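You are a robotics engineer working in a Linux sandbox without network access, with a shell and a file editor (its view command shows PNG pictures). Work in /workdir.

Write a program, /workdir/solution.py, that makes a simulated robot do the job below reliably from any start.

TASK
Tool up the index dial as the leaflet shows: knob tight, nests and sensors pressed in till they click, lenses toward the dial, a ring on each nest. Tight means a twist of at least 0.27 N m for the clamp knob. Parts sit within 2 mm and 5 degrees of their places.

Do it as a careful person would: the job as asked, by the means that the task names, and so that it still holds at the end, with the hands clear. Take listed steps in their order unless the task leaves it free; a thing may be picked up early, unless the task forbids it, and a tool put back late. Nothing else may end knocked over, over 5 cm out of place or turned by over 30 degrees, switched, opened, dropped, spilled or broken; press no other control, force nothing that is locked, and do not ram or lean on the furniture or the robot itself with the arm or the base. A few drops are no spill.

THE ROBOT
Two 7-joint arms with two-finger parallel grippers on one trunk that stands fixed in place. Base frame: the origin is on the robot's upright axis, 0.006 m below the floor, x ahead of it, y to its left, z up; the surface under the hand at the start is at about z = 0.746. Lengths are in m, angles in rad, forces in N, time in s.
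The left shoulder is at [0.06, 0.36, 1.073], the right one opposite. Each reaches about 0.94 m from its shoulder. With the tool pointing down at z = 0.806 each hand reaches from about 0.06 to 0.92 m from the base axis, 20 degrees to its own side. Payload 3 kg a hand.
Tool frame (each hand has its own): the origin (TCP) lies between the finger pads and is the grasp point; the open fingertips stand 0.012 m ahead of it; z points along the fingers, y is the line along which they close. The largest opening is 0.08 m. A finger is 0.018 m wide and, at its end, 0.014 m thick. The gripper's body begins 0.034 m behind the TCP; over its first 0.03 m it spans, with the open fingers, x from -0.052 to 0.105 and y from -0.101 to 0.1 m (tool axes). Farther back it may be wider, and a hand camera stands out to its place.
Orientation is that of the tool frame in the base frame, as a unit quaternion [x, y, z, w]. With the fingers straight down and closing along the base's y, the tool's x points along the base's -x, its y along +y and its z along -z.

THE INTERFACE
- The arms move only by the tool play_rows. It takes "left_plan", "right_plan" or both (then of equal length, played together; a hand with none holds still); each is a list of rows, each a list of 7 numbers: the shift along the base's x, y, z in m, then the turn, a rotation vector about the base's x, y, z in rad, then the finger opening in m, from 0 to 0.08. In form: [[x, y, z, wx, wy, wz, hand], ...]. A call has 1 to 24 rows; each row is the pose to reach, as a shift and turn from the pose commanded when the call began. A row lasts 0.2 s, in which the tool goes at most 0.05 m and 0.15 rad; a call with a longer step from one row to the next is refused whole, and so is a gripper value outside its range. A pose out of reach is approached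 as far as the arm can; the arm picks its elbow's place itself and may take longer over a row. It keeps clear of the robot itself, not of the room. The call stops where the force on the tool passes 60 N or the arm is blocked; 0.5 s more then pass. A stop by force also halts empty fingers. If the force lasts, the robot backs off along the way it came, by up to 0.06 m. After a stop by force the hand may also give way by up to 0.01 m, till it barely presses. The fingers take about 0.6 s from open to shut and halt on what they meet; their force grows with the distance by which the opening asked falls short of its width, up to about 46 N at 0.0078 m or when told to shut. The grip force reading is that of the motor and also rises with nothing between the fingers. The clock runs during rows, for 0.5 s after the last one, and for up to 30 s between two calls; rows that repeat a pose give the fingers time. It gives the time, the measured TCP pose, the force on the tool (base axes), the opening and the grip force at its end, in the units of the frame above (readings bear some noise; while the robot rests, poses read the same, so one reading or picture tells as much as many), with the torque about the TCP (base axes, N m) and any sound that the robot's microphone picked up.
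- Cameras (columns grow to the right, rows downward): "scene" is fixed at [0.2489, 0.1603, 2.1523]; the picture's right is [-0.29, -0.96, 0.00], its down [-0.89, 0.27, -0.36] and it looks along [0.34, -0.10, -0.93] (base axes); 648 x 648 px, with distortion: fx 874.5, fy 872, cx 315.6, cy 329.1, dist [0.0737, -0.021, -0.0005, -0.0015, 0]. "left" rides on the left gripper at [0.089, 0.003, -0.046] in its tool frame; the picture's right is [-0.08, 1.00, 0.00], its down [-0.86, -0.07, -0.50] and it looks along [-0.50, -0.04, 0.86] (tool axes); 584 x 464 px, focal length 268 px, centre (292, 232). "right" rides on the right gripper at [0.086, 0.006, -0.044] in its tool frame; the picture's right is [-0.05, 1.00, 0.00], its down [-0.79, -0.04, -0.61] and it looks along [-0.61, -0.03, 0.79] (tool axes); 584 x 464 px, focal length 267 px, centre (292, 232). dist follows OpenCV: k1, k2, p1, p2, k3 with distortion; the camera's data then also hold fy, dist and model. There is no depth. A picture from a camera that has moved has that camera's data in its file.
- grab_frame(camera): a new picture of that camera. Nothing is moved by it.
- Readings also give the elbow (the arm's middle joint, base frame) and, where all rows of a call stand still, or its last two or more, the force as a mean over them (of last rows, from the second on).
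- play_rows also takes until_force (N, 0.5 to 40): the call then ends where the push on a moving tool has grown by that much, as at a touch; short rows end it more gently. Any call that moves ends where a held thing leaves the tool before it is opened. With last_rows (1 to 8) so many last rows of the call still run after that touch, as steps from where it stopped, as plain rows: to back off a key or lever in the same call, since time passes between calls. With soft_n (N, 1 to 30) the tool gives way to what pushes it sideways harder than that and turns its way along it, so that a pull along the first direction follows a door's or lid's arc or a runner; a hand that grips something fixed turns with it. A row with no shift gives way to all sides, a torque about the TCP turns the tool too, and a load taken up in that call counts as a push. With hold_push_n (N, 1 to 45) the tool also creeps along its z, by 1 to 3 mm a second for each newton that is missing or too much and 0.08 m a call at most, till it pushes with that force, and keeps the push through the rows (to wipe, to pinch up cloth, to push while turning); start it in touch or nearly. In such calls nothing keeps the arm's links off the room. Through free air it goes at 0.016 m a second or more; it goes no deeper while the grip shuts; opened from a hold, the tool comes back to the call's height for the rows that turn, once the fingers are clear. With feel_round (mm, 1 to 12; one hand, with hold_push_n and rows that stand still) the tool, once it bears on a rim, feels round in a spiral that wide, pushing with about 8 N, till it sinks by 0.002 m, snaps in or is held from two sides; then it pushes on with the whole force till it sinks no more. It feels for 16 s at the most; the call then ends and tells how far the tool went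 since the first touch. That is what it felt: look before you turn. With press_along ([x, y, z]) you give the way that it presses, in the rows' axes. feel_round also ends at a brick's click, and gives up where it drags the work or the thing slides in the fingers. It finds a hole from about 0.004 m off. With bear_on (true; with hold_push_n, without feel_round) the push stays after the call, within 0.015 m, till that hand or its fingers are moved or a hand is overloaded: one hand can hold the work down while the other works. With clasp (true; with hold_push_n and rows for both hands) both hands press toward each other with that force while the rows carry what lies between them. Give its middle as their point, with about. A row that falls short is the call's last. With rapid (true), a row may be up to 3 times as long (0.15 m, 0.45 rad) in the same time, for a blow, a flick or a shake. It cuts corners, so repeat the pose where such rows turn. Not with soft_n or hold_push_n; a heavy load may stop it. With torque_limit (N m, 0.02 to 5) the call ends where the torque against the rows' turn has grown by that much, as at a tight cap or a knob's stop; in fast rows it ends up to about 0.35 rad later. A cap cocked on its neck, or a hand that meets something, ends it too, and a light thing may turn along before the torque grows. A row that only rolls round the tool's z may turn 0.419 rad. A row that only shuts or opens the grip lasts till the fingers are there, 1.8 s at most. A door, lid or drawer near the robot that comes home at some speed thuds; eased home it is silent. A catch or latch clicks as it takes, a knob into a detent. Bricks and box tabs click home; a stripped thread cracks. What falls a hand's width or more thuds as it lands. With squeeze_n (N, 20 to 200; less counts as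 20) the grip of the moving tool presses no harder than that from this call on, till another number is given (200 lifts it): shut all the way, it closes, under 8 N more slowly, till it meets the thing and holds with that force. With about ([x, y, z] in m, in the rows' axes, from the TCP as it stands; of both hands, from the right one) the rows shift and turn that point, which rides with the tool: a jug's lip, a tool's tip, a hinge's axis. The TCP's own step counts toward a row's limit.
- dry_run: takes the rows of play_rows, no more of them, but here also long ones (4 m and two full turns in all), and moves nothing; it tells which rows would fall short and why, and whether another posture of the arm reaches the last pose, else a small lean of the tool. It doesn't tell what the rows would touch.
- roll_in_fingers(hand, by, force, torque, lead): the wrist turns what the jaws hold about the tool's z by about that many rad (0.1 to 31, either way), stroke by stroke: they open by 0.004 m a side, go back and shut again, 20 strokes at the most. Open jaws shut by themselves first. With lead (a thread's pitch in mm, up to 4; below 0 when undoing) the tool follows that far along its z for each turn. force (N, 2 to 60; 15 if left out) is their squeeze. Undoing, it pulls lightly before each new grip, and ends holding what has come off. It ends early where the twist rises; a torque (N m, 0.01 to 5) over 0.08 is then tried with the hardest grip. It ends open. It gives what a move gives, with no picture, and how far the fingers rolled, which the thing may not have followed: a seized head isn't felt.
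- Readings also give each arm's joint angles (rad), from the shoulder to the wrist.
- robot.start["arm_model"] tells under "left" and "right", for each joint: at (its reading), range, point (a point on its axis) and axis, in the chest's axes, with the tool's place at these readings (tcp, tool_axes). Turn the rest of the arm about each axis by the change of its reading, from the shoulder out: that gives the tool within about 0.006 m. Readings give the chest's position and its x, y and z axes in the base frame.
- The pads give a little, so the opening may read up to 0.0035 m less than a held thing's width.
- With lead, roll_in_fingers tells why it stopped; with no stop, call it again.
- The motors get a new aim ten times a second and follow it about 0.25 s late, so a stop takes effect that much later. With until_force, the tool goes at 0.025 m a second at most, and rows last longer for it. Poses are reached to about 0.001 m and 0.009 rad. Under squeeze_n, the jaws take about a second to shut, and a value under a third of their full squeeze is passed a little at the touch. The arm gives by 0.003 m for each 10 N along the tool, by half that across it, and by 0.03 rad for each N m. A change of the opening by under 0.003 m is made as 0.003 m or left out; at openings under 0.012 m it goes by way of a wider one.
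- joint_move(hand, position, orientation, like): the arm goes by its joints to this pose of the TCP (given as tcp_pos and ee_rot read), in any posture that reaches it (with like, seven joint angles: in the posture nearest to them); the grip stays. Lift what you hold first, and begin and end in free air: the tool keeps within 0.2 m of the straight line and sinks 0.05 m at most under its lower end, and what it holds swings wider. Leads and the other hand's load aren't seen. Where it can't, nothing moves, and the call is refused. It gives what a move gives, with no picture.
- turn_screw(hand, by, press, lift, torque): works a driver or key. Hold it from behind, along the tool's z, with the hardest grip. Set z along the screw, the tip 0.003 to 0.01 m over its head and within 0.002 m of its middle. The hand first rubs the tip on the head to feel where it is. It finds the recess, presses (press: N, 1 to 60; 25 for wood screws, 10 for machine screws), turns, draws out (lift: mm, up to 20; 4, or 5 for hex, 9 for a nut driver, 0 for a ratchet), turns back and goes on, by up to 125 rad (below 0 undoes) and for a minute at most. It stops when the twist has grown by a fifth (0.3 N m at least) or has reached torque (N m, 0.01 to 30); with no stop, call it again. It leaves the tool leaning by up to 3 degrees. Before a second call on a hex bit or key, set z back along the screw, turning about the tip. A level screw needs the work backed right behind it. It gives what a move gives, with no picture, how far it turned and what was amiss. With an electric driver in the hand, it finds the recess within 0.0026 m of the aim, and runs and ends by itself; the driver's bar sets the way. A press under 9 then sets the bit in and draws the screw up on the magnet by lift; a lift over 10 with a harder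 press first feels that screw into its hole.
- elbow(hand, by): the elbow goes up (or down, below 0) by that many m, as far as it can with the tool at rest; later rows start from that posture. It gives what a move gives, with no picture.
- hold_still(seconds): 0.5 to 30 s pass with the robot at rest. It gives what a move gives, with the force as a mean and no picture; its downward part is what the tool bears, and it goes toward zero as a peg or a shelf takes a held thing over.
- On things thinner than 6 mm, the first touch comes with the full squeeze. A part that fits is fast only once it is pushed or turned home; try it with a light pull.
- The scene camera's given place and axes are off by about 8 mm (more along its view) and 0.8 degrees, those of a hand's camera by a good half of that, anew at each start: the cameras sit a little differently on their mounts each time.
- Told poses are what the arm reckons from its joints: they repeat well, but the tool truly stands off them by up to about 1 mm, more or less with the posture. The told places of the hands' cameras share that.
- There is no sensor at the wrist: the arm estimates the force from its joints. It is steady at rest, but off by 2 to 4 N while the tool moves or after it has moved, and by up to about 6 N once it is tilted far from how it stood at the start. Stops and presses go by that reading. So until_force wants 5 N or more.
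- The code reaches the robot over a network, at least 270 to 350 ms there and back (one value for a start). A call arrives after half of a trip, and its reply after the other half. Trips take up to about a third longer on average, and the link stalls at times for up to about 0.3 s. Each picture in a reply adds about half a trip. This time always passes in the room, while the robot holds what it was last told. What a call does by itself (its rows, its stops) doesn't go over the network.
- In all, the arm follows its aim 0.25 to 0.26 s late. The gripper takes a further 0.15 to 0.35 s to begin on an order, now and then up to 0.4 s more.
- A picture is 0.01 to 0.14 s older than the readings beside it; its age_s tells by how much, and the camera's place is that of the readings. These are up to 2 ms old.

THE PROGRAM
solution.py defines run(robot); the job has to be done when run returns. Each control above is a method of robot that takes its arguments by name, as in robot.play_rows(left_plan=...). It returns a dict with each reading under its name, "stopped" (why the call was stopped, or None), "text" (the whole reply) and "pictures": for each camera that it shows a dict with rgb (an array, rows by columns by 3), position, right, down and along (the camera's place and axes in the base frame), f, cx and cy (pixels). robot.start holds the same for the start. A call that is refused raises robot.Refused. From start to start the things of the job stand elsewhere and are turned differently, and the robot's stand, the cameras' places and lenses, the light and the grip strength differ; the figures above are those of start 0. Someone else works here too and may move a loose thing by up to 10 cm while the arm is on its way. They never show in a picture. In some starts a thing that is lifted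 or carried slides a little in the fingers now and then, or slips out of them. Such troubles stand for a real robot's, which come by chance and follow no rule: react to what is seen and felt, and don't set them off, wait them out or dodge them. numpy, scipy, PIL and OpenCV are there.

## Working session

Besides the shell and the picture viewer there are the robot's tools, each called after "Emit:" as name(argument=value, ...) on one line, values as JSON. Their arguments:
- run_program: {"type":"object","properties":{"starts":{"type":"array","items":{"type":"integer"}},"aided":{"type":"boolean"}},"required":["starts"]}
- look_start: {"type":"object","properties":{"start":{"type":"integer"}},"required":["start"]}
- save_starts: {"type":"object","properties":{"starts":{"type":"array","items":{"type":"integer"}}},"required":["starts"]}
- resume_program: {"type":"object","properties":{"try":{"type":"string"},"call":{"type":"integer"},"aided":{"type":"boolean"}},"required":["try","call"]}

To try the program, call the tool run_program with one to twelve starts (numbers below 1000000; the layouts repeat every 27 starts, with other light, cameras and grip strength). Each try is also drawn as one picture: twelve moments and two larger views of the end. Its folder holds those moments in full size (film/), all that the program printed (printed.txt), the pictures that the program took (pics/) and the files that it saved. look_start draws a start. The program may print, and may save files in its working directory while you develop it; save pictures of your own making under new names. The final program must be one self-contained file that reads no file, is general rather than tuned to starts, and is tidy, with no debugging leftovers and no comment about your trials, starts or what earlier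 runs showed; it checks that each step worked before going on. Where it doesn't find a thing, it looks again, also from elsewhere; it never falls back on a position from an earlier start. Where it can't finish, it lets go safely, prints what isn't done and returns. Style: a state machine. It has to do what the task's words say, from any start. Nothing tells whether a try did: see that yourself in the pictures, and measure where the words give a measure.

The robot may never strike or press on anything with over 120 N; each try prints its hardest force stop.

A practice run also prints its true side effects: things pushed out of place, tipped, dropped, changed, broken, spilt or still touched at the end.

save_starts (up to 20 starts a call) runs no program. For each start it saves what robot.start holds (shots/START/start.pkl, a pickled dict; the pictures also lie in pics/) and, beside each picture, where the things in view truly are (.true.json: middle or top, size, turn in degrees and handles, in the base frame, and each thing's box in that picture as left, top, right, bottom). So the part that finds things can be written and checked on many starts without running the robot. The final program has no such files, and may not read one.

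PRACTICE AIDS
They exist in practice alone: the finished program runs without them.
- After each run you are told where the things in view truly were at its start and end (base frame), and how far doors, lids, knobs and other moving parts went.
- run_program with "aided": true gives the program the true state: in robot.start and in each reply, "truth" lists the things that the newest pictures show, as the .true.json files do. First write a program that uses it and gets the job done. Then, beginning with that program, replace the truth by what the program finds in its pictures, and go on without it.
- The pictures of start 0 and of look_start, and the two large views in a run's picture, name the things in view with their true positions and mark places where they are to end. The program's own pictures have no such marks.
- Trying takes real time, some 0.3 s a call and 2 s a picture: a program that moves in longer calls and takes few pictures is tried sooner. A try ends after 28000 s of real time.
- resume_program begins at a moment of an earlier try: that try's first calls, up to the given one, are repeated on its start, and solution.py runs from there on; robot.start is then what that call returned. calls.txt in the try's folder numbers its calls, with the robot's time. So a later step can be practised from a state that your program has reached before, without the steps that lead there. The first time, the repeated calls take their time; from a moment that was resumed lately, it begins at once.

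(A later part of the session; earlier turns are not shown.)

Emit:
run_program(starts=[81,82,83,85,87,91,93,94,95,96,97,105], aided=true)

```text
start 81: the program ran to its end; ended at 125 s after 57 calls; force stops 0; side effects: none; picture: runs/017_start81/film.png
truly, at the start (base frame, m): dial plate middle [0.808, 0.198, 0.759], turned -4.0 degrees; pull dowel middle [0.536, 0.34, 0.765], turned 19.0 degrees; pull dowel middle [0.806, 0.373, 0.765], turned -74.0 degrees; thick washer middle [0.535, 0.214, 0.75], turned 172.0 degrees; sample ring middle [0.743, -0.137, 0.765], turned -110.0 degrees; sample ring middle [0.802, -0.143, 0.765], turned -9.0 degrees; sample ring middle [0.737, -0.195, 0.765], turned 175.0 degrees; sample ring middle [0.797, -0.201, 0.765], turned -82.0 degrees; sample ring middle [0.732, -0.253, 0.765], turned -100.0 degrees; sample ring middle [0.792, -0.258, 0.765], turned -27.0 degrees; ring sensor middle [0.695, -0.09, 0.754], turned 64.0 degrees; ring sensor middle [0.846, -0.068, 0.756], turned 55.0 degrees; clamp knob middle [0.571, 0.398, 0.76], turned -9.0 degrees; ring nest middle [0.588, -0.362, 0.763], turned -170.0 degrees; ring nest middle [0.882, -0.195, 0.763], turned 142.0 degrees; ring nest middle [0.561, -0.014, 0.763], turned -48.0 degrees
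truly, at the end (base frame, m): dial plate middle [0.808, 0.198, 0.759], turned -4.0 degrees; pull dowel middle [0.536, 0.34, 0.765], turned 19.0 degrees; pull dowel middle [0.806, 0.373, 0.765], turned -74.0 degrees; thick washer middle [0.535, 0.214, 0.75], turned 172.0 degrees; sample ring middle [0.743, -0.137, 0.765], turned -110.0 degrees; sample ring middle [0.802, -0.143, 0.765], turned -9.0 degrees; sample ring middle [0.737, -0.195, 0.765], turned 175.0 degrees; sample ring middle [0.797, -0.201, 0.765], turned -82.0 degrees; sample ring middle [0.732, -0.253, 0.765], turned -100.0 degrees; sample ring middle [0.792, -0.258, 0.765], turned -27.0 degrees; ring sensor middle [0.695, -0.09, 0.754], turned 64.0 degrees; ring sensor middle [0.846, -0.068, 0.756], turned 55.0 degrees; clamp knob middle [0.571, 0.398, 0.76], turned -9.0 degrees; ring nest middle [0.588, -0.362, 0.763], turned -170.0 degrees; ring nest middle [0.882, -0.195, 0.763], turned 142.0 degrees; ring nest middle [0.561, -0.014, 0.763], turned -48.0 degrees
Trouble in "survey": there is no clear way for the right arm
Trouble in "survey": there is no clear way for the right arm
Trouble in "survey": there is no clear way for the right arm
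Trouble in "survey": there is no clear way for the right arm
Trouble in "survey": there is no clear way for the right arm
Trouble in "survey": there is no clear way for the right arm
Trouble in "survey": there is no clear way for the right arm
Trouble in "survey": there is no clear way for the right arm
Trouble in "survey": there is no clear way for the right arm
Trouble in "survey": there is no clear way for the right arm
Not fitted: 1 x dial plate, 2 x dowel, 1 x washer, 1 x knob, 2 x sensor, 6 x nest, 6 x ring

start 82: the program ran to its end; ended at 126 s after 58 calls; force stops 0; side effects: none; picture: runs/017_start82/film.png
truly, at the start (base frame, m): dial plate middle [0.759, 0.204, 0.752], turned 177.0 degrees; pull dowel middle [0.502, 0.025, 0.758], turned -87.0 degrees; pull dowel middle [0.512, -0.045, 0.758], turned 86.0 degrees; thick washer middle [0.622, 0.169, 0.744], turned 113.0 degrees; sample ring middle [0.714, -0.175, 0.759], turned -47.0 degrees; sample ring middle [0.774, -0.179, 0.759], turned -151.0 degrees; sample ring middle [0.711, -0.233, 0.759], turned -48.0 degrees; sample ring middle [0.771, -0.236, 0.759], turned -9.0 degrees; sample ring middle [0.707, -0.291, 0.759], turned 107.0 degrees; sample ring middle [0.767, -0.294, 0.759], turned -93.0 degrees; ring sensor middle [0.567, -0.043, 0.751], turned 81.0 degrees; ring sensor middle [0.488, 0.298, 0.747], turned -140.0 degrees; clamp knob middle [0.76, 0.353, 0.754], turned 129.0 degrees; ring nest middle [0.558, 0.005, 0.756], turned 73.0 degrees; ring nest middle [0.876, -0.039, 0.756], turned 113.0 degrees; ring nest middle [0.788, -0.374, 0.756], turned 116.0 degrees
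truly, at the end (base frame, m): dial plate middle [0.759, 0.204, 0.752], turned 177.0 degrees; pull dowel middle [0.502, 0.025, 0.758], turned -87.0 degrees; pull dowel middle [0.512, -0.045, 0.758], turned 86.0 degrees; thick washer middle [0.622, 0.169, 0.744], turned 113.0 degrees; sample ring middle [0.714, -0.175, 0.759], turned -47.0 degrees; sample ring middle [0.774, -0.179, 0.759], turned -151.0 degrees; sample ring middle [0.711, -0.233, 0.759], turned -48.0 degrees; sample ring middle [0.771, -0.236, 0.759], turned -9.0 degrees; sample ring middle [0.707, -0.291, 0.759], turned 107.0 degrees; sample ring middle [0.767, -0.294, 0.759], turned -93.0 degrees; ring sensor middle [0.567, -0.043, 0.751], turned 81.0 degrees; ring sensor middle [0.488, 0.298, 0.747], turned -140.0 degrees; clamp knob middle [0.76, 0.353, 0.754], turned 129.0 degrees; ring nest middle [0.558, 0.005, 0.756], turned 73.0 degrees; ring nest middle [0.876, -0.039, 0.756], turned 113.0 degrees; ring nest middle [0.788, -0.374, 0.756], turned 116.0 degrees
Trouble in "survey": there is no clear way for the right arm
Trouble in "survey": there is no clear way for the right arm
Trouble in "survey": there is no clear way for the right arm
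Trouble in "survey": there is no clear way for the right arm
Trouble in "survey": there is no clear way for the right arm
Trouble in "survey": there is no clear way for the right arm
Trouble in "survey": there is no clear way for the right arm
Trouble in "survey": there is no clear way for the right arm
Trouble in "survey": there is no clear way for the right arm
Trouble in "survey": there is no clear way for the right arm
Not fitted: 1 x dial plate, 2 x dowel, 1 x washer, 1 x knob, 2 x sensor, 6 x nest, 6 x ring

start 83: the program ran to its end; ended at 247 s after 98 calls; force stops 0; side effects: none; picture: runs/017_start83/film.png
truly, at the start (base frame, m): dial plate middle [0.754, 0.044, 0.748], turned -104.0 degrees; pull dowel middle [0.893, 0.202, 0.754], turned 121.0 degrees; pull dowel middle [0.666, 0.202, 0.754], turned 166.0 degrees; thick washer middle [0.586, 0.316, 0.739], turned 34.0 degrees; sample ring middle [0.695, -0.316, 0.754], turned 154.0 degrees; sample ring middle [0.746, -0.285, 0.754], turned -16.0 degrees; sample ring middle [0.725, -0.365, 0.754], turned -50.0 degrees; sample ring middle [0.776, -0.334, 0.754], turned 109.0 degrees; sample ring middle [0.755, -0.415, 0.754], turned -59.0 degrees; sample ring middle [0.806, -0.384, 0.754], turned -138.0 degrees; ring sensor middle [0.553, -0.211, 0.743], turned 95.0 degrees; ring sensor middle [0.815, 0.252, 0.743], turned -127.0 degrees; clamp knob middle [0.513, 0.072, 0.749], turned -99.0 degrees; ring nest middle [0.674, -0.237, 0.753], turned -96.0 degrees; ring nest middle [0.822, -0.215, 0.752], turned 71.0 degrees; ring nest middle [0.549, -0.068, 0.752], turned 141.0 degrees
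truly, at the end (base frame, m): dial plate middle [0.754, 0.044, 0.748], turned -104.0 degrees; pull dowel middle [0.893, 0.202, 0.754], turned 121.0 degrees; pull dowel middle [0.666, 0.202, 0.754], turned 166.0 degrees; thick washer middle [0.586, 0.316, 0.739], turned 34.0 degrees; sample ring middle [0.695, -0.316, 0.754], turned 154.0 degrees; sample ring middle [0.746, -0.285, 0.754], turned -16.0 degrees; sample ring middle [0.725, -0.365, 0.754], turned -50.0 degrees; sample ring middle [0.776, -0.334, 0.754], turned 109.0 degrees; sample ring middle [0.755, -0.415, 0.754], turned -59.0 degrees; sample ring middle [0.806, -0.384, 0.754], turned -138.0 degrees; ring sensor middle [0.553, -0.211, 0.743], turned 95.0 degrees; ring sensor middle [0.815, 0.252, 0.743], turned -127.0 degrees; clamp knob middle [0.513, 0.072, 0.749], turned -99.0 degrees; ring nest middle [0.674, -0.237, 0.753], turned -96.0 degrees; ring nest middle [0.822, -0.215, 0.752], turned 71.0 degrees; ring nest middle [0.549, -0.068, 0.752], turned 141.0 degrees
Trouble in "study": there is no clear way for the right arm
Trouble in "search": there is no clear way for the right arm
Trouble in "search": there is no clear way for the right arm
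Trouble in "search": there is no clear way for the right arm
Trouble in "search": there is no clear way for the right arm
Trouble in "search": there is no clear way for the right arm
Trouble in "search": there is no clear way for the right arm
Trouble in "search": there is no clear way for the right arm
Trouble in "search": there is no clear way for the right arm
Trouble in "search": there is no clear way for the right arm
Not fitted: 1 x dial plate, 2 x dowel, 1 x washer, 1 x knob, 2 x sensor, 6 x nest, 6 x ring

start 85: the program ran to its end; ended at 118 s after 53 calls; force stops 0; side effects: none; picture: runs/017_start85/film.png
truly, at the start (base frame, m): dial plate middle [0.642, 0.25, 0.745], turned -4.0 degrees; pull dowel middle [0.51, 0.353, 0.751], turned 52.0 degrees; pull dowel middle [0.44, 0.06, 0.751], turned 80.0 degrees; thick washer middle [0.607, 0.549, 0.737], turned 84.0 degrees; sample ring middle [0.612, -0.101, 0.752], turned -75.0 degrees; sample ring middle [0.67, -0.086, 0.752], turned -75.0 degrees; sample ring middle [0.626, -0.157, 0.752], turned -103.0 degrees; sample ring middle [0.684, -0.142, 0.752], turned -145.0 degrees; sample ring middle [0.641, -0.213, 0.752], turned 115.0 degrees; sample ring middle [0.699, -0.198, 0.752], turned 80.0 degrees; ring sensor middle [0.52, 0.502, 0.74], turned -170.0 degrees; ring sensor middle [0.427, 0.215, 0.74], turned 52.0 degrees; clamp knob middle [0.644, 0.416, 0.747], turned -24.0 degrees; ring nest middle [0.506, 0.209, 0.75], turned -29.0 degrees; ring nest middle [0.433, -0.017, 0.75], turned -106.0 degrees; ring nest middle [0.659, -0.288, 0.75], turned 113.0 degrees
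truly, at the end (base frame, m): dial plate middle [0.642, 0.25, 0.745], turned -4.0 degrees; pull dowel middle [0.51, 0.353, 0.751], turned 52.0 degrees; pull dowel middle [0.44, 0.06, 0.751], turned 80.0 degrees; thick washer middle [0.607, 0.549, 0.737], turned 84.0 degrees; sample ring middle [0.612, -0.101, 0.752], turned -75.0 degrees; sample ring middle [0.67, -0.086, 0.752], turned -75.0 degrees; sample ring middle [0.626, -0.157, 0.752], turned -103.0 degrees; sample ring middle [0.684, -0.142, 0.752], turned -145.0 degrees; sample ring middle [0.641, -0.213, 0.752], turned 115.0 degrees; sample ring middle [0.699, -0.198, 0.752], turned 80.0 degrees; ring sensor middle [0.52, 0.502, 0.74], turned -170.0 degrees; ring sensor middle [0.427, 0.215, 0.74], turned 52.0 degrees; clamp knob middle [0.644, 0.416, 0.747], turned -24.0 degrees; ring nest middle [0.506, 0.209, 0.75], turned -29.0 degrees; ring nest middle [0.433, -0.017, 0.75], turned -106.0 degrees; ring nest middle [0.659, -0.288, 0.75], turned 113.0 degrees
Trouble in "survey": there is no clear way for the right arm
Trouble in "survey": there is no clear way for the right arm
Trouble in "survey": there is no clear way for the right arm
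Trouble in "survey": there is no clear way for the right arm
Trouble in "survey": there is no clear way for the right arm
Trouble in "survey": there is no clear way for the right arm
Trouble in "survey": there is no clear way for the right arm
Trouble in "survey": there is no clear way for the right arm
Trouble in "survey": there is no clear way for the right arm
Trouble in "survey": there is no clear way for the right arm
Not fitted: 1 x dial plate, 2 x dowel, 1 x washer, 1 x knob, 2 x sensor, 6 x nest, 6 x ring

start 87: the program ran to its end; ended at 114 s after 53 calls; force stops 0; side effects: none; picture: runs/017_start87/film.png
truly, at the start (base frame, m): dial plate middle [0.724, 0.186, 0.743], turned -99.0 degrees; pull dowel middle [0.763, 0.297, 0.749], turned 18.0 degrees; pull dowel middle [0.653, 0.05, 0.749], turned 143.0 degrees; thick washer middle [0.584, 0.366, 0.735], turned 157.0 degrees; sample ring middle [0.706, -0.175, 0.75], turned -9.0 degrees; sample ring middle [0.76, -0.149, 0.75], turned -78.0 degrees; sample ring middle [0.73, -0.227, 0.75], turned 40.0 degrees; sample ring middle [0.785, -0.202, 0.75], turned 104.0 degrees; sample ring middle [0.755, -0.28, 0.75], turned -65.0 degrees; sample ring middle [0.809, -0.254, 0.75], turned -65.0 degrees; ring sensor middle [0.667, 0.367, 0.738], turned 116.0 degrees; ring sensor middle [0.47, 0.181, 0.738], turned 57.0 degrees; clamp knob middle [0.515, 0.422, 0.745], turned -42.0 degrees; ring nest middle [0.499, 0.023, 0.747], turned 175.0 degrees; ring nest middle [0.457, -0.271, 0.747], turned 91.0 degrees; ring nest middle [0.509, -0.138, 0.747], turned 83.0 degrees
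truly, at the end (base frame, m): dial plate middle [0.724, 0.186, 0.743], turned -99.0 degrees; pull dowel middle [0.763, 0.297, 0.749], turned 18.0 degrees; pull dowel middle [0.653, 0.05, 0.749], turned 143.0 degrees; thick washer middle [0.584, 0.366, 0.735], turned 157.0 degrees; sample ring middle [0.706, -0.175, 0.75], turned -9.0 degrees; sample ring middle [0.76, -0.149, 0.75], turned -78.0 degrees; sample ring middle [0.73, -0.227, 0.75], turned 40.0 degrees; sample ring middle [0.785, -0.202, 0.75], turned 104.0 degrees; sample ring middle [0.755, -0.28, 0.75], turned -65.0 degrees; sample ring middle [0.809, -0.254, 0.75], turned -65.0 degrees; ring sensor middle [0.667, 0.367, 0.738], turned 116.0 degrees; ring sensor middle [0.47, 0.181, 0.738], turned 57.0 degrees; clamp knob middle [0.515, 0.422, 0.745], turned -42.0 degrees; ring nest middle [0.499, 0.023, 0.747], turned 175.0 degrees; ring nest middle [0.457, -0.271, 0.747], turned 91.0 degrees; ring nest middle [0.509, -0.138, 0.747], turned 83.0 degrees
Trouble in "survey": there is no clear way for the right arm
Trouble in "survey": there is no clear way for the right arm
Trouble in "survey": there is no clear way for the right arm
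Trouble in "survey": there is no clear way for the right arm
Trouble in "survey": there is no clear way for the right arm
Trouble in "survey": there is no clear way for the right arm
Trouble in "survey": there is no clear way for the right arm
Trouble in "survey": there is no clear way for the right arm
Trouble in "survey": there is no clear way for the right arm
Trouble in "survey": there is no clear way for the right arm
Not fitted: 1 x dial plate, 2 x dowel, 1 x washer, 1 x knob, 2 x sensor, 6 x nest, 6 x ring

start 91: the program ran to its end; ended at 267 s after 112 calls; force stops 0; side effects: none; picture: runs/017_start91/film.png
truly, at the start (base frame, m): dial plate middle [0.778, -0.001, 0.751], turned -112.0 degrees; pull dowel middle [0.64, -0.025, 0.757], turned 87.0 degrees; pull dowel middle [0.557, -0.1, 0.757], turned -5.0 degrees; thick washer middle [0.719, 0.279, 0.742], turned 135.0 degrees; sample ring middle [0.744, -0.341, 0.757], turned 70.0 degrees; sample ring middle [0.801, -0.359, 0.757], turned -108.0 degrees; sample ring middle [0.726, -0.396, 0.757], turned -134.0 degrees; sample ring middle [0.783, -0.414, 0.757], turned 41.0 degrees; sample ring middle [0.708, -0.451, 0.757], turned 118.0 degrees; sample ring middle [0.765, -0.47, 0.757], turned -167.0 degrees; ring sensor middle [0.53, -0.233, 0.746], turned -127.0 degrees; ring sensor middle [0.736, 0.169, 0.746], turned 25.0 degrees; clamp knob middle [0.861, 0.186, 0.752], turned 174.0 degrees; ring nest middle [0.673, -0.537, 0.755], turned 150.0 degrees; ring nest middle [0.5, -0.541, 0.755], turned 51.0 degrees; ring nest middle [0.49, -0.437, 0.755], turned -82.0 degrees
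truly, at the end (base frame, m): dial plate middle [0.778, -0.001, 0.751], turned -112.0 degrees; pull dowel middle [0.64, -0.025, 0.757], turned 87.0 degrees; pull dowel middle [0.557, -0.1, 0.757], turned -5.0 degrees; thick washer middle [0.719, 0.279, 0.742], turned 135.0 degrees; sample ring middle [0.744, -0.341, 0.757], turned 70.0 degrees; sample ring middle [0.801, -0.359, 0.757], turned -108.0 degrees; sample ring middle [0.726, -0.396, 0.757], turned -134.0 degrees; sample ring middle [0.783, -0.414, 0.757], turned 41.0 degrees; sample ring middle [0.708, -0.451, 0.757], turned 118.0 degrees; sample ring middle [0.765, -0.47, 0.757], turned -167.0 degrees; ring sensor middle [0.53, -0.233, 0.746], turned -127.0 degrees; ring sensor middle [0.736, 0.169, 0.746], turned 25.0 degrees; clamp knob middle [0.861, 0.186, 0.752], turned 174.0 degrees; ring nest middle [0.673, -0.537, 0.755], turned 150.0 degrees; ring nest middle [0.5, -0.541, 0.755], turned 51.0 degrees; ring nest middle [0.49, -0.437, 0.755], turned -82.0 degrees
Trouble in "pick": there is no clear way for the right arm
Trouble in "search": there is no clear way for the right arm
Trouble in "search": there is no clear way for the right arm
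Trouble in "search": there is no clear way for the right arm
Trouble in "search": there is no clear way for the right arm
Trouble in "search": there is no clear way for the right arm
Trouble in "search": there is no clear way for the right arm
Trouble in "search": there is no clear way for the right arm
Trouble in "search": there is no clear way for the right arm
Trouble in "search": there is no clear way for the right arm
Not fitted: 1 x dial plate, 2 x dowel, 1 x washer, 1 x knob, 2 x sensor, 6 x nest, 6 x ring

start 93: the program ran to its end; ended at 103 s after 48 calls; force stops 0; side effects: none; picture: runs/017_start93/film.png
truly, at the start (base frame, m): dial plate middle [0.507, 0.546, 0.76], turned -60.0 degrees; pull dowel middle [0.48, 0.695, 0.766], turned 76.0 degrees; pull dowel middle [0.415, 0.728, 0.766], turned 46.0 degrees; thick washer middle [0.34, 0.605, 0.751], turned -39.0 degrees; sample ring middle [0.736, 0.273, 0.766], turned 17.0 degrees; sample ring middle [0.778, 0.316, 0.766], turned 170.0 degrees; sample ring middle [0.777, 0.232, 0.766], turned -41.0 degrees; sample ring middle [0.819, 0.275, 0.766], turned -167.0 degrees; sample ring middle [0.818, 0.192, 0.766], turned -125.0 degrees; sample ring middle [0.86, 0.234, 0.766], turned 58.0 degrees; ring sensor middle [0.586, 0.157, 0.759], turned 139.0 degrees; clamp knob middle [0.437, 0.329, 0.761], turned -153.0 degrees; ring nest middle [0.502, 0.306, 0.764], turned -146.0 degrees; ring nest middle [0.838, 0.034, 0.764], turned -83.0 degrees; ring nest middle [0.785, -0.021, 0.764], turned 161.0 degrees; ring nest middle [0.652, 0.033, 0.764], turned 121.0 degrees
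truly, at the end (base frame, m): dial plate middle [0.507, 0.546, 0.76], turned -60.0 degrees; pull dowel middle [0.48, 0.695, 0.766], turned 76.0 degrees; pull dowel middle [0.415, 0.728, 0.766], turned 46.0 degrees; thick washer middle [0.34, 0.605, 0.751], turned -39.0 degrees; sample ring middle [0.736, 0.273, 0.766], turned 17.0 degrees; sample ring middle [0.778, 0.316, 0.766], turned 170.0 degrees; sample ring middle [0.777, 0.232, 0.766], turned -41.0 degrees; sample ring middle [0.819, 0.275, 0.766], turned -167.0 degrees; sample ring middle [0.818, 0.192, 0.766], turned -125.0 degrees; sample ring middle [0.86, 0.234, 0.766], turned 58.0 degrees; ring sensor middle [0.586, 0.157, 0.759], turned 139.0 degrees; ring sensor middle [0.304, 0.703, 0.755], turned -44.0 degrees; clamp knob middle [0.437, 0.329, 0.761], turned -153.0 degrees; ring nest middle [0.502, 0.306, 0.764], turned -146.0 degrees; ring nest middle [0.838, 0.034, 0.764], turned -83.0 degrees; ring nest middle [0.785, -0.021, 0.764], turned 161.0 degrees
Trouble in "survey": there is no clear way for the right arm
Trouble in "survey": there is no clear way for the right arm
Trouble in "survey": there is no clear way for the right arm
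Trouble in "survey": there is no clear way for the right arm
Trouble in "survey": there is no clear way for the right arm
Trouble in "survey": there is no clear way for the right arm
Trouble in "survey": there is no clear way for the right arm
Trouble in "survey": there is no clear way for the right arm
Trouble in "survey": there is no clear way for the right arm
Trouble in "survey": there is no clear way for the right arm
Not fitted: 1 x dial plate, 2 x dowel, 1 x washer, 1 x knob, 2 x sensor, 6 x nest, 6 x ring

start 94: the program ran to its end; ended at 119 s after 56 calls; force stops 0; side effects: none; picture: runs/017_start94/film.png
truly, at the start (base frame, m): dial plate middle [0.675, 0.279, 0.754], turned -161.0 degrees; pull dowel middle [0.51, 0.343, 0.76], turned -19.0 degrees; pull dowel middle [0.407, -0.074, 0.76], turned 1.0 degrees; thick washer middle [0.423, 0.108, 0.745], turned -123.0 degrees; sample ring middle [0.636, -0.127, 0.76], turned -69.0 degrees; sample ring middle [0.692, -0.105, 0.76], turned -91.0 degrees; sample ring middle [0.657, -0.181, 0.76], turned -125.0 degrees; sample ring middle [0.713, -0.159, 0.76], turned -156.0 degrees; sample ring middle [0.678, -0.235, 0.76], turned -69.0 degrees; sample ring middle [0.734, -0.213, 0.76], turned -100.0 degrees; ring sensor middle [0.471, -0.075, 0.749], turned 8.0 degrees; ring sensor middle [0.523, -0.083, 0.753], turned 53.0 degrees; clamp knob middle [0.824, 0.348, 0.755], turned -46.0 degrees; ring nest middle [0.42, -0.142, 0.758], turned 3.0 degrees; ring nest middle [0.525, -0.372, 0.758], turned 65.0 degrees; ring nest middle [0.695, -0.373, 0.758], turned 39.0 degrees
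truly, at the end (base frame, m): dial plate middle [0.675, 0.279, 0.754], turned -161.0 degrees; pull dowel middle [0.51, 0.343, 0.76], turned -19.0 degrees; pull dowel middle [0.407, -0.074, 0.76], turned 1.0 degrees; thick washer middle [0.423, 0.108, 0.745], turned -123.0 degrees; sample ring middle [0.636, -0.127, 0.76], turned -69.0 degrees; sample ring middle [0.692, -0.105, 0.76], turned -91.0 degrees; sample ring middle [0.657, -0.181, 0.76], turned -125.0 degrees; sample ring middle [0.713, -0.159, 0.76], turned -156.0 degrees; sample ring middle [0.678, -0.235, 0.76], turned -69.0 degrees; sample ring middle [0.734, -0.213, 0.76], turned -100.0 degrees; ring sensor middle [0.471, -0.075, 0.749], turned 8.0 degrees; ring sensor middle [0.523, -0.083, 0.753], turned 53.0 degrees; clamp knob middle [0.824, 0.348, 0.755], turned -46.0 degrees; ring nest middle [0.42, -0.142, 0.758], turned 3.0 degrees; ring nest middle [0.525, -0.372, 0.758], turned 65.0 degrees; ring nest middle [0.695, -0.373, 0.758], turned 39.0 degrees
Trouble in "survey": there is no clear way for the right arm
Trouble in "survey": there is no clear way for the right arm
Trouble in "survey": there is no clear way for the right arm
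Trouble in "survey": there is no clear way for the right arm
Trouble in "survey": there is no clear way for the right arm
Trouble in "survey": there is no clear way for the right arm
Trouble in "survey": there is no clear way for the right arm
Trouble in "survey": there is no clear way for the right arm
Trouble in "survey": there is no clear way for the right arm
Trouble in "survey": there is no clear way for the right arm
Not fitted: 1 x dial plate, 2 x dowel, 1 x washer, 1 x knob, 2 x sensor, 6 x nest, 6 x ring

start 95: the program ran to its end; ended at 254 s after 96 calls; force stops 0; side effects: none; picture: runs/017_start95/film.png
truly, at the start (base frame, m): dial plate middle [0.605, 0.256, 0.757], turned 54.0 degrees; pull dowel middle [0.578, 0.446, 0.763], turned -36.0 degrees; pull dowel middle [0.662, 0.421, 0.763], turned 61.0 degrees; thick washer middle [0.808, 0.404, 0.749], turned -122.0 degrees; sample ring middle [0.582, -0.167, 0.764], turned 112.0 degrees; sample ring middle [0.641, -0.175, 0.764], turned -163.0 degrees; sample ring middle [0.574, -0.225, 0.764], turned -98.0 degrees; sample ring middle [0.633, -0.232, 0.764], turned -120.0 degrees; sample ring middle [0.566, -0.282, 0.764], turned -171.0 degrees; sample ring middle [0.626, -0.29, 0.764], turned -37.0 degrees; ring sensor middle [0.39, 0.097, 0.752], turned 99.0 degrees; ring sensor middle [0.392, -0.073, 0.752], turned -120.0 degrees; clamp knob middle [0.505, 0.441, 0.759], turned -159.0 degrees; ring nest middle [0.364, -0.183, 0.762], turned -169.0 degrees; ring nest middle [0.727, 0.039, 0.762], turned 67.0 degrees; ring nest middle [0.417, 0.035, 0.762], turned -173.0 degrees
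truly, at the end (base frame, m): dial plate middle [0.605, 0.256, 0.757], turned 54.0 degrees; pull dowel middle [0.578, 0.446, 0.763], turned -36.0 degrees; pull dowel middle [0.662, 0.421, 0.763], turned 61.0 degrees; thick washer middle [0.808, 0.404, 0.749], turned -122.0 degrees; sample ring middle [0.582, -0.167, 0.764], turned 112.0 degrees; sample ring middle [0.641, -0.175, 0.764], turned -163.0 degrees; sample ring middle [0.574, -0.225, 0.764], turned -98.0 degrees; sample ring middle [0.633, -0.232, 0.764], turned -120.0 degrees; ring sensor middle [0.39, 0.097, 0.752], turned 99.0 degrees; ring sensor middle [0.392, -0.073, 0.752], turned -120.0 degrees; clamp knob middle [0.505, 0.441, 0.759], turned -159.0 degrees; ring nest middle [0.364, -0.183, 0.762], turned -169.0 degrees; ring nest middle [0.727, 0.039, 0.762], turned 67.0 degrees; ring nest middle [0.417, 0.035, 0.762], turned -173.0 degrees; ring nest middle [0.722, -0.226, 0.762], turned 27.0 degrees; ring nest middle [0.359, -0.325, 0.762], turned -4.0 degrees
Trouble in "pick": there is no clear way for the right arm
Trouble in "search": there is no clear way for the right arm
Trouble in "search": there is no clear way for the right arm
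Trouble in "search": there is no clear way for the right arm
Trouble in "search": there is no clear way for the right arm
Trouble in "search": there is no clear way for the right arm
Trouble in "search": there is no clear way for the right arm
Trouble in "search": there is no clear way for the right arm
Trouble in "search": there is no clear way for the right arm
Trouble in "search": there is no clear way for the right arm
Not fitted: 1 x dial plate, 2 x dowel, 1 x washer, 1 x knob, 2 x sensor, 6 x nest, 6 x ring

start 96: the program ran to its end; ended at 130 s after 65 calls; force stops 0; side effects: none; picture: runs/017_start96/film.png
truly, at the start (base frame, m): dial plate middle [0.621, 0.251, 0.749], turned -7.0 degrees; pull dowel middle [0.44, 0.063, 0.755], turned 102.0 degrees; pull dowel middle [0.425, 0.325, 0.755], turned -93.0 degrees; thick washer middle [0.418, 0.414, 0.74], turned -27.0 degrees; sample ring middle [0.593, -0.147, 0.755], turned -23.0 degrees; sample ring middle [0.649, -0.125, 0.755], turned 122.0 degrees; sample ring middle [0.614, -0.201, 0.755], turned -11.0 degrees; sample ring middle [0.67, -0.179, 0.755], turned 38.0 degrees; sample ring middle [0.635, -0.255, 0.755], turned -166.0 degrees; sample ring middle [0.691, -0.233, 0.755], turned -69.0 degrees; ring sensor middle [0.458, -0.124, 0.744], turned -2.0 degrees; ring sensor middle [0.389, 0.106, 0.744], turned -144.0 degrees; clamp knob middle [0.681, 0.438, 0.75], turned 145.0 degrees; ring nest middle [0.764, -0.161, 0.753], turned 120.0 degrees; ring nest middle [0.463, -0.38, 0.753], turned -166.0 degrees; ring nest middle [0.411, 0.001, 0.753], turned -141.0 degrees
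truly, at the end (base frame, m): dial plate middle [0.621, 0.251, 0.749], turned -7.0 degrees; pull dowel middle [0.44, 0.063, 0.755], turned 102.0 degrees; pull dowel middle [0.425, 0.325, 0.755], turned -93.0 degrees; thick washer middle [0.418, 0.414, 0.74], turned -27.0 degrees; sample ring middle [0.593, -0.147, 0.755], turned -23.0 degrees; sample ring middle [0.649, -0.125, 0.755], turned 122.0 degrees; sample ring middle [0.614, -0.201, 0.755], turned -11.0 degrees; sample ring middle [0.67, -0.179, 0.755], turned 38.0 degrees; sample ring middle [0.635, -0.255, 0.755], turned -166.0 degrees; sample ring middle [0.691, -0.233, 0.755], turned -69.0 degrees; ring sensor middle [0.458, -0.124, 0.744], turned -2.0 degrees; ring sensor middle [0.389, 0.106, 0.744], turned -144.0 degrees; clamp knob middle [0.681, 0.438, 0.75], turned 145.0 degrees; ring nest middle [0.764, -0.161, 0.753], turned 120.0 degrees; ring nest middle [0.463, -0.38, 0.753], turned -166.0 degrees; ring nest middle [0.411, 0.001, 0.753], turned -141.0 degrees
Trouble in "survey": there is no clear way for the right arm
Trouble in "survey": there is no clear way for the right arm
Trouble in "survey": there is no clear way for the right arm
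Trouble in "survey": there is no clear way for the right arm
Trouble in "survey": there is no clear way for the right arm
Trouble in "survey": there is no clear way for the right arm
Trouble in "survey": there is no clear way for the right arm
Trouble in "survey": there is no clear way for the right arm
Trouble in "survey": there is no clear way for the right arm
Trouble in "survey": there is no clear way for the right arm
Not fitted: 1 x dial plate, 2 x dowel, 1 x washer, 1 x knob, 2 x sensor, 6 x nest, 6 x ring

start 97: the program ran to its end; ended at 288 s after 116 calls; force stops 0; side effects: none; picture: runs/017_start97/film.png
truly, at the start (base frame, m): dial plate middle [0.789, 0.123, 0.757], turned 164.0 degrees; pull dowel middle [0.583, 0.275, 0.763], turned 99.0 degrees; pull dowel middle [0.51, -0.048, 0.763], turned -97.0 degrees; thick washer middle [0.621, 0.052, 0.749], turned -16.0 degrees; sample ring middle [0.726, -0.245, 0.764], turned -81.0 degrees; sample ring middle [0.786, -0.249, 0.764], turned -45.0 degrees; sample ring middle [0.722, -0.303, 0.764], turned 148.0 degrees; sample ring middle [0.782, -0.307, 0.764], turned 68.0 degrees; sample ring middle [0.718, -0.36, 0.764], turned 97.0 degrees; sample ring middle [0.777, -0.365, 0.764], turned -108.0 degrees; ring sensor middle [0.505, 0.081, 0.752], turned 135.0 degrees; ring sensor middle [0.588, -0.273, 0.766], turned -32.0 degrees; clamp knob middle [0.663, 0.275, 0.759], turned -152.0 degrees; ring nest middle [0.535, -0.115, 0.762], turned 146.0 degrees; ring nest middle [0.547, -0.486, 0.762], turned -171.0 degrees; ring nest middle [0.504, -0.399, 0.762], turned 95.0 degrees
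truly, at the end (base frame, m): dial plate middle [0.789, 0.123, 0.757], turned 164.0 degrees; pull dowel middle [0.583, 0.275, 0.763], turned 99.0 degrees; pull dowel middle [0.51, -0.048, 0.763], turned -97.0 degrees; thick washer middle [0.769, -0.449, 0.749], turned -139.0 degrees; sample ring middle [0.726, -0.245, 0.764], turned -81.0 degrees; sample ring middle [0.786, -0.249, 0.764], turned -45.0 degrees; sample ring middle [0.722, -0.303, 0.764], turned 148.0 degrees; sample ring middle [0.782, -0.307, 0.764], turned 68.0 degrees; sample ring middle [0.718, -0.36, 0.764], turned 97.0 degrees; sample ring middle [0.777, -0.365, 0.764], turned -108.0 degrees; ring sensor middle [0.505, 0.081, 0.752], turned 135.0 degrees; ring sensor middle [0.588, -0.273, 0.766], turned -32.0 degrees; clamp knob middle [0.663, 0.275, 0.759], turned -152.0 degrees; ring nest middle [0.535, -0.115, 0.762], turned 146.0 degrees; ring nest middle [0.547, -0.486, 0.762], turned -171.0 degrees; ring nest middle [0.504, -0.399, 0.762], turned 95.0 degrees
Trouble in "pick": there is no clear way for the right arm
Trouble in "search": there is no clear way for the right arm
Trouble in "search": there is no clear way for the right arm
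Trouble in "search": there is no clear way for the right arm
Trouble in "search": there is no clear way for the right arm
Trouble in "search": there is no clear way for the right arm
Trouble in "search": there is no clear way for the right arm
Trouble in "search": there is no clear way for the right arm
Trouble in "search": there is no clear way for the right arm
Trouble in "search": there is no clear way for the right arm
Not fitted: 1 x dial plate, 2 x dowel, 1 x washer, 1 x knob, 2 x sensor, 6 x nest, 6 x ring

start 105: the program ran to its end; ended at 113 s after 53 calls; force stops 0; side effects: none; picture: runs/017_start105/film.png
truly, at the start (base frame, m): dial plate middle [0.575, 0.196, 0.752], turned -119.0 degrees; pull dowel middle [0.47, 0.369, 0.758], turned -151.0 degrees; pull dowel middle [0.312, -0.094, 0.758], turned 34.0 degrees; thick washer middle [0.544, 0.442, 0.743], turned -113.0 degrees; sample ring middle [0.492, -0.229, 0.758], turned 94.0 degrees; sample ring middle [0.552, -0.237, 0.758], turned -145.0 degrees; sample ring middle [0.484, -0.287, 0.758], turned 77.0 degrees; sample ring middle [0.544, -0.294, 0.758], turned 178.0 degrees; sample ring middle [0.477, -0.344, 0.758], turned -98.0 degrees; sample ring middle [0.536, -0.352, 0.758], turned -150.0 degrees; ring sensor middle [0.471, 0.034, 0.757], turned 86.0 degrees; ring sensor middle [0.637, 0.004, 0.747], turned -143.0 degrees; clamp knob middle [0.402, 0.369, 0.753], turned -92.0 degrees; ring nest middle [0.27, -0.224, 0.756], turned -88.0 degrees; ring nest middle [0.508, -0.168, 0.756], turned 8.0 degrees; ring nest middle [0.322, -0.395, 0.756], turned -49.0 degrees
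truly, at the end (base frame, m): dial plate middle [0.575, 0.196, 0.752], turned -119.0 degrees; pull dowel middle [0.47, 0.369, 0.758], turned -151.0 degrees; pull dowel middle [0.312, -0.094, 0.758], turned 34.0 degrees; thick washer middle [0.544, 0.442, 0.743], turned -113.0 degrees; sample ring middle [0.492, -0.229, 0.758], turned 94.0 degrees; sample ring middle [0.552, -0.237, 0.758], turned -145.0 degrees; sample ring middle [0.484, -0.287, 0.758], turned 77.0 degrees; sample ring middle [0.544, -0.294, 0.758], turned 178.0 degrees; sample ring middle [0.477, -0.344, 0.758], turned -98.0 degrees; sample ring middle [0.536, -0.352, 0.758], turned -150.0 degrees; ring sensor middle [0.471, 0.034, 0.757], turned 86.0 degrees; ring sensor middle [0.637, 0.004, 0.747], turned -143.0 degrees; clamp knob middle [0.402, 0.369, 0.753], turned -92.0 degrees; ring nest middle [0.27, -0.224, 0.756], turned -88.0 degrees; ring nest middle [0.508, -0.168, 0.756], turned 8.0 degrees; ring nest middle [0.322, -0.395, 0.756], turned -49.0 degrees
Trouble in "survey": there is no clear way for the right arm
Trouble in "survey": there is no clear way for the right arm
Trouble in "survey": there is no clear way for the right arm
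Trouble in "survey": there is no clear way for the right arm
Trouble in "survey": there is no clear way for the right arm
Trouble in "survey": there is no clear way for the right arm
Trouble in "survey": there is no clear way for the right arm
Trouble in "survey": there is no clear way for the right arm
Trouble in "survey": there is no clear way for the right arm
Trouble in "survey": there is no clear way for the right arm
Not fitted: 1 x dial plate, 2 x dowel, 1 x washer, 1 x knob, 2 x sensor, 6 x nest, 6 x ring
```

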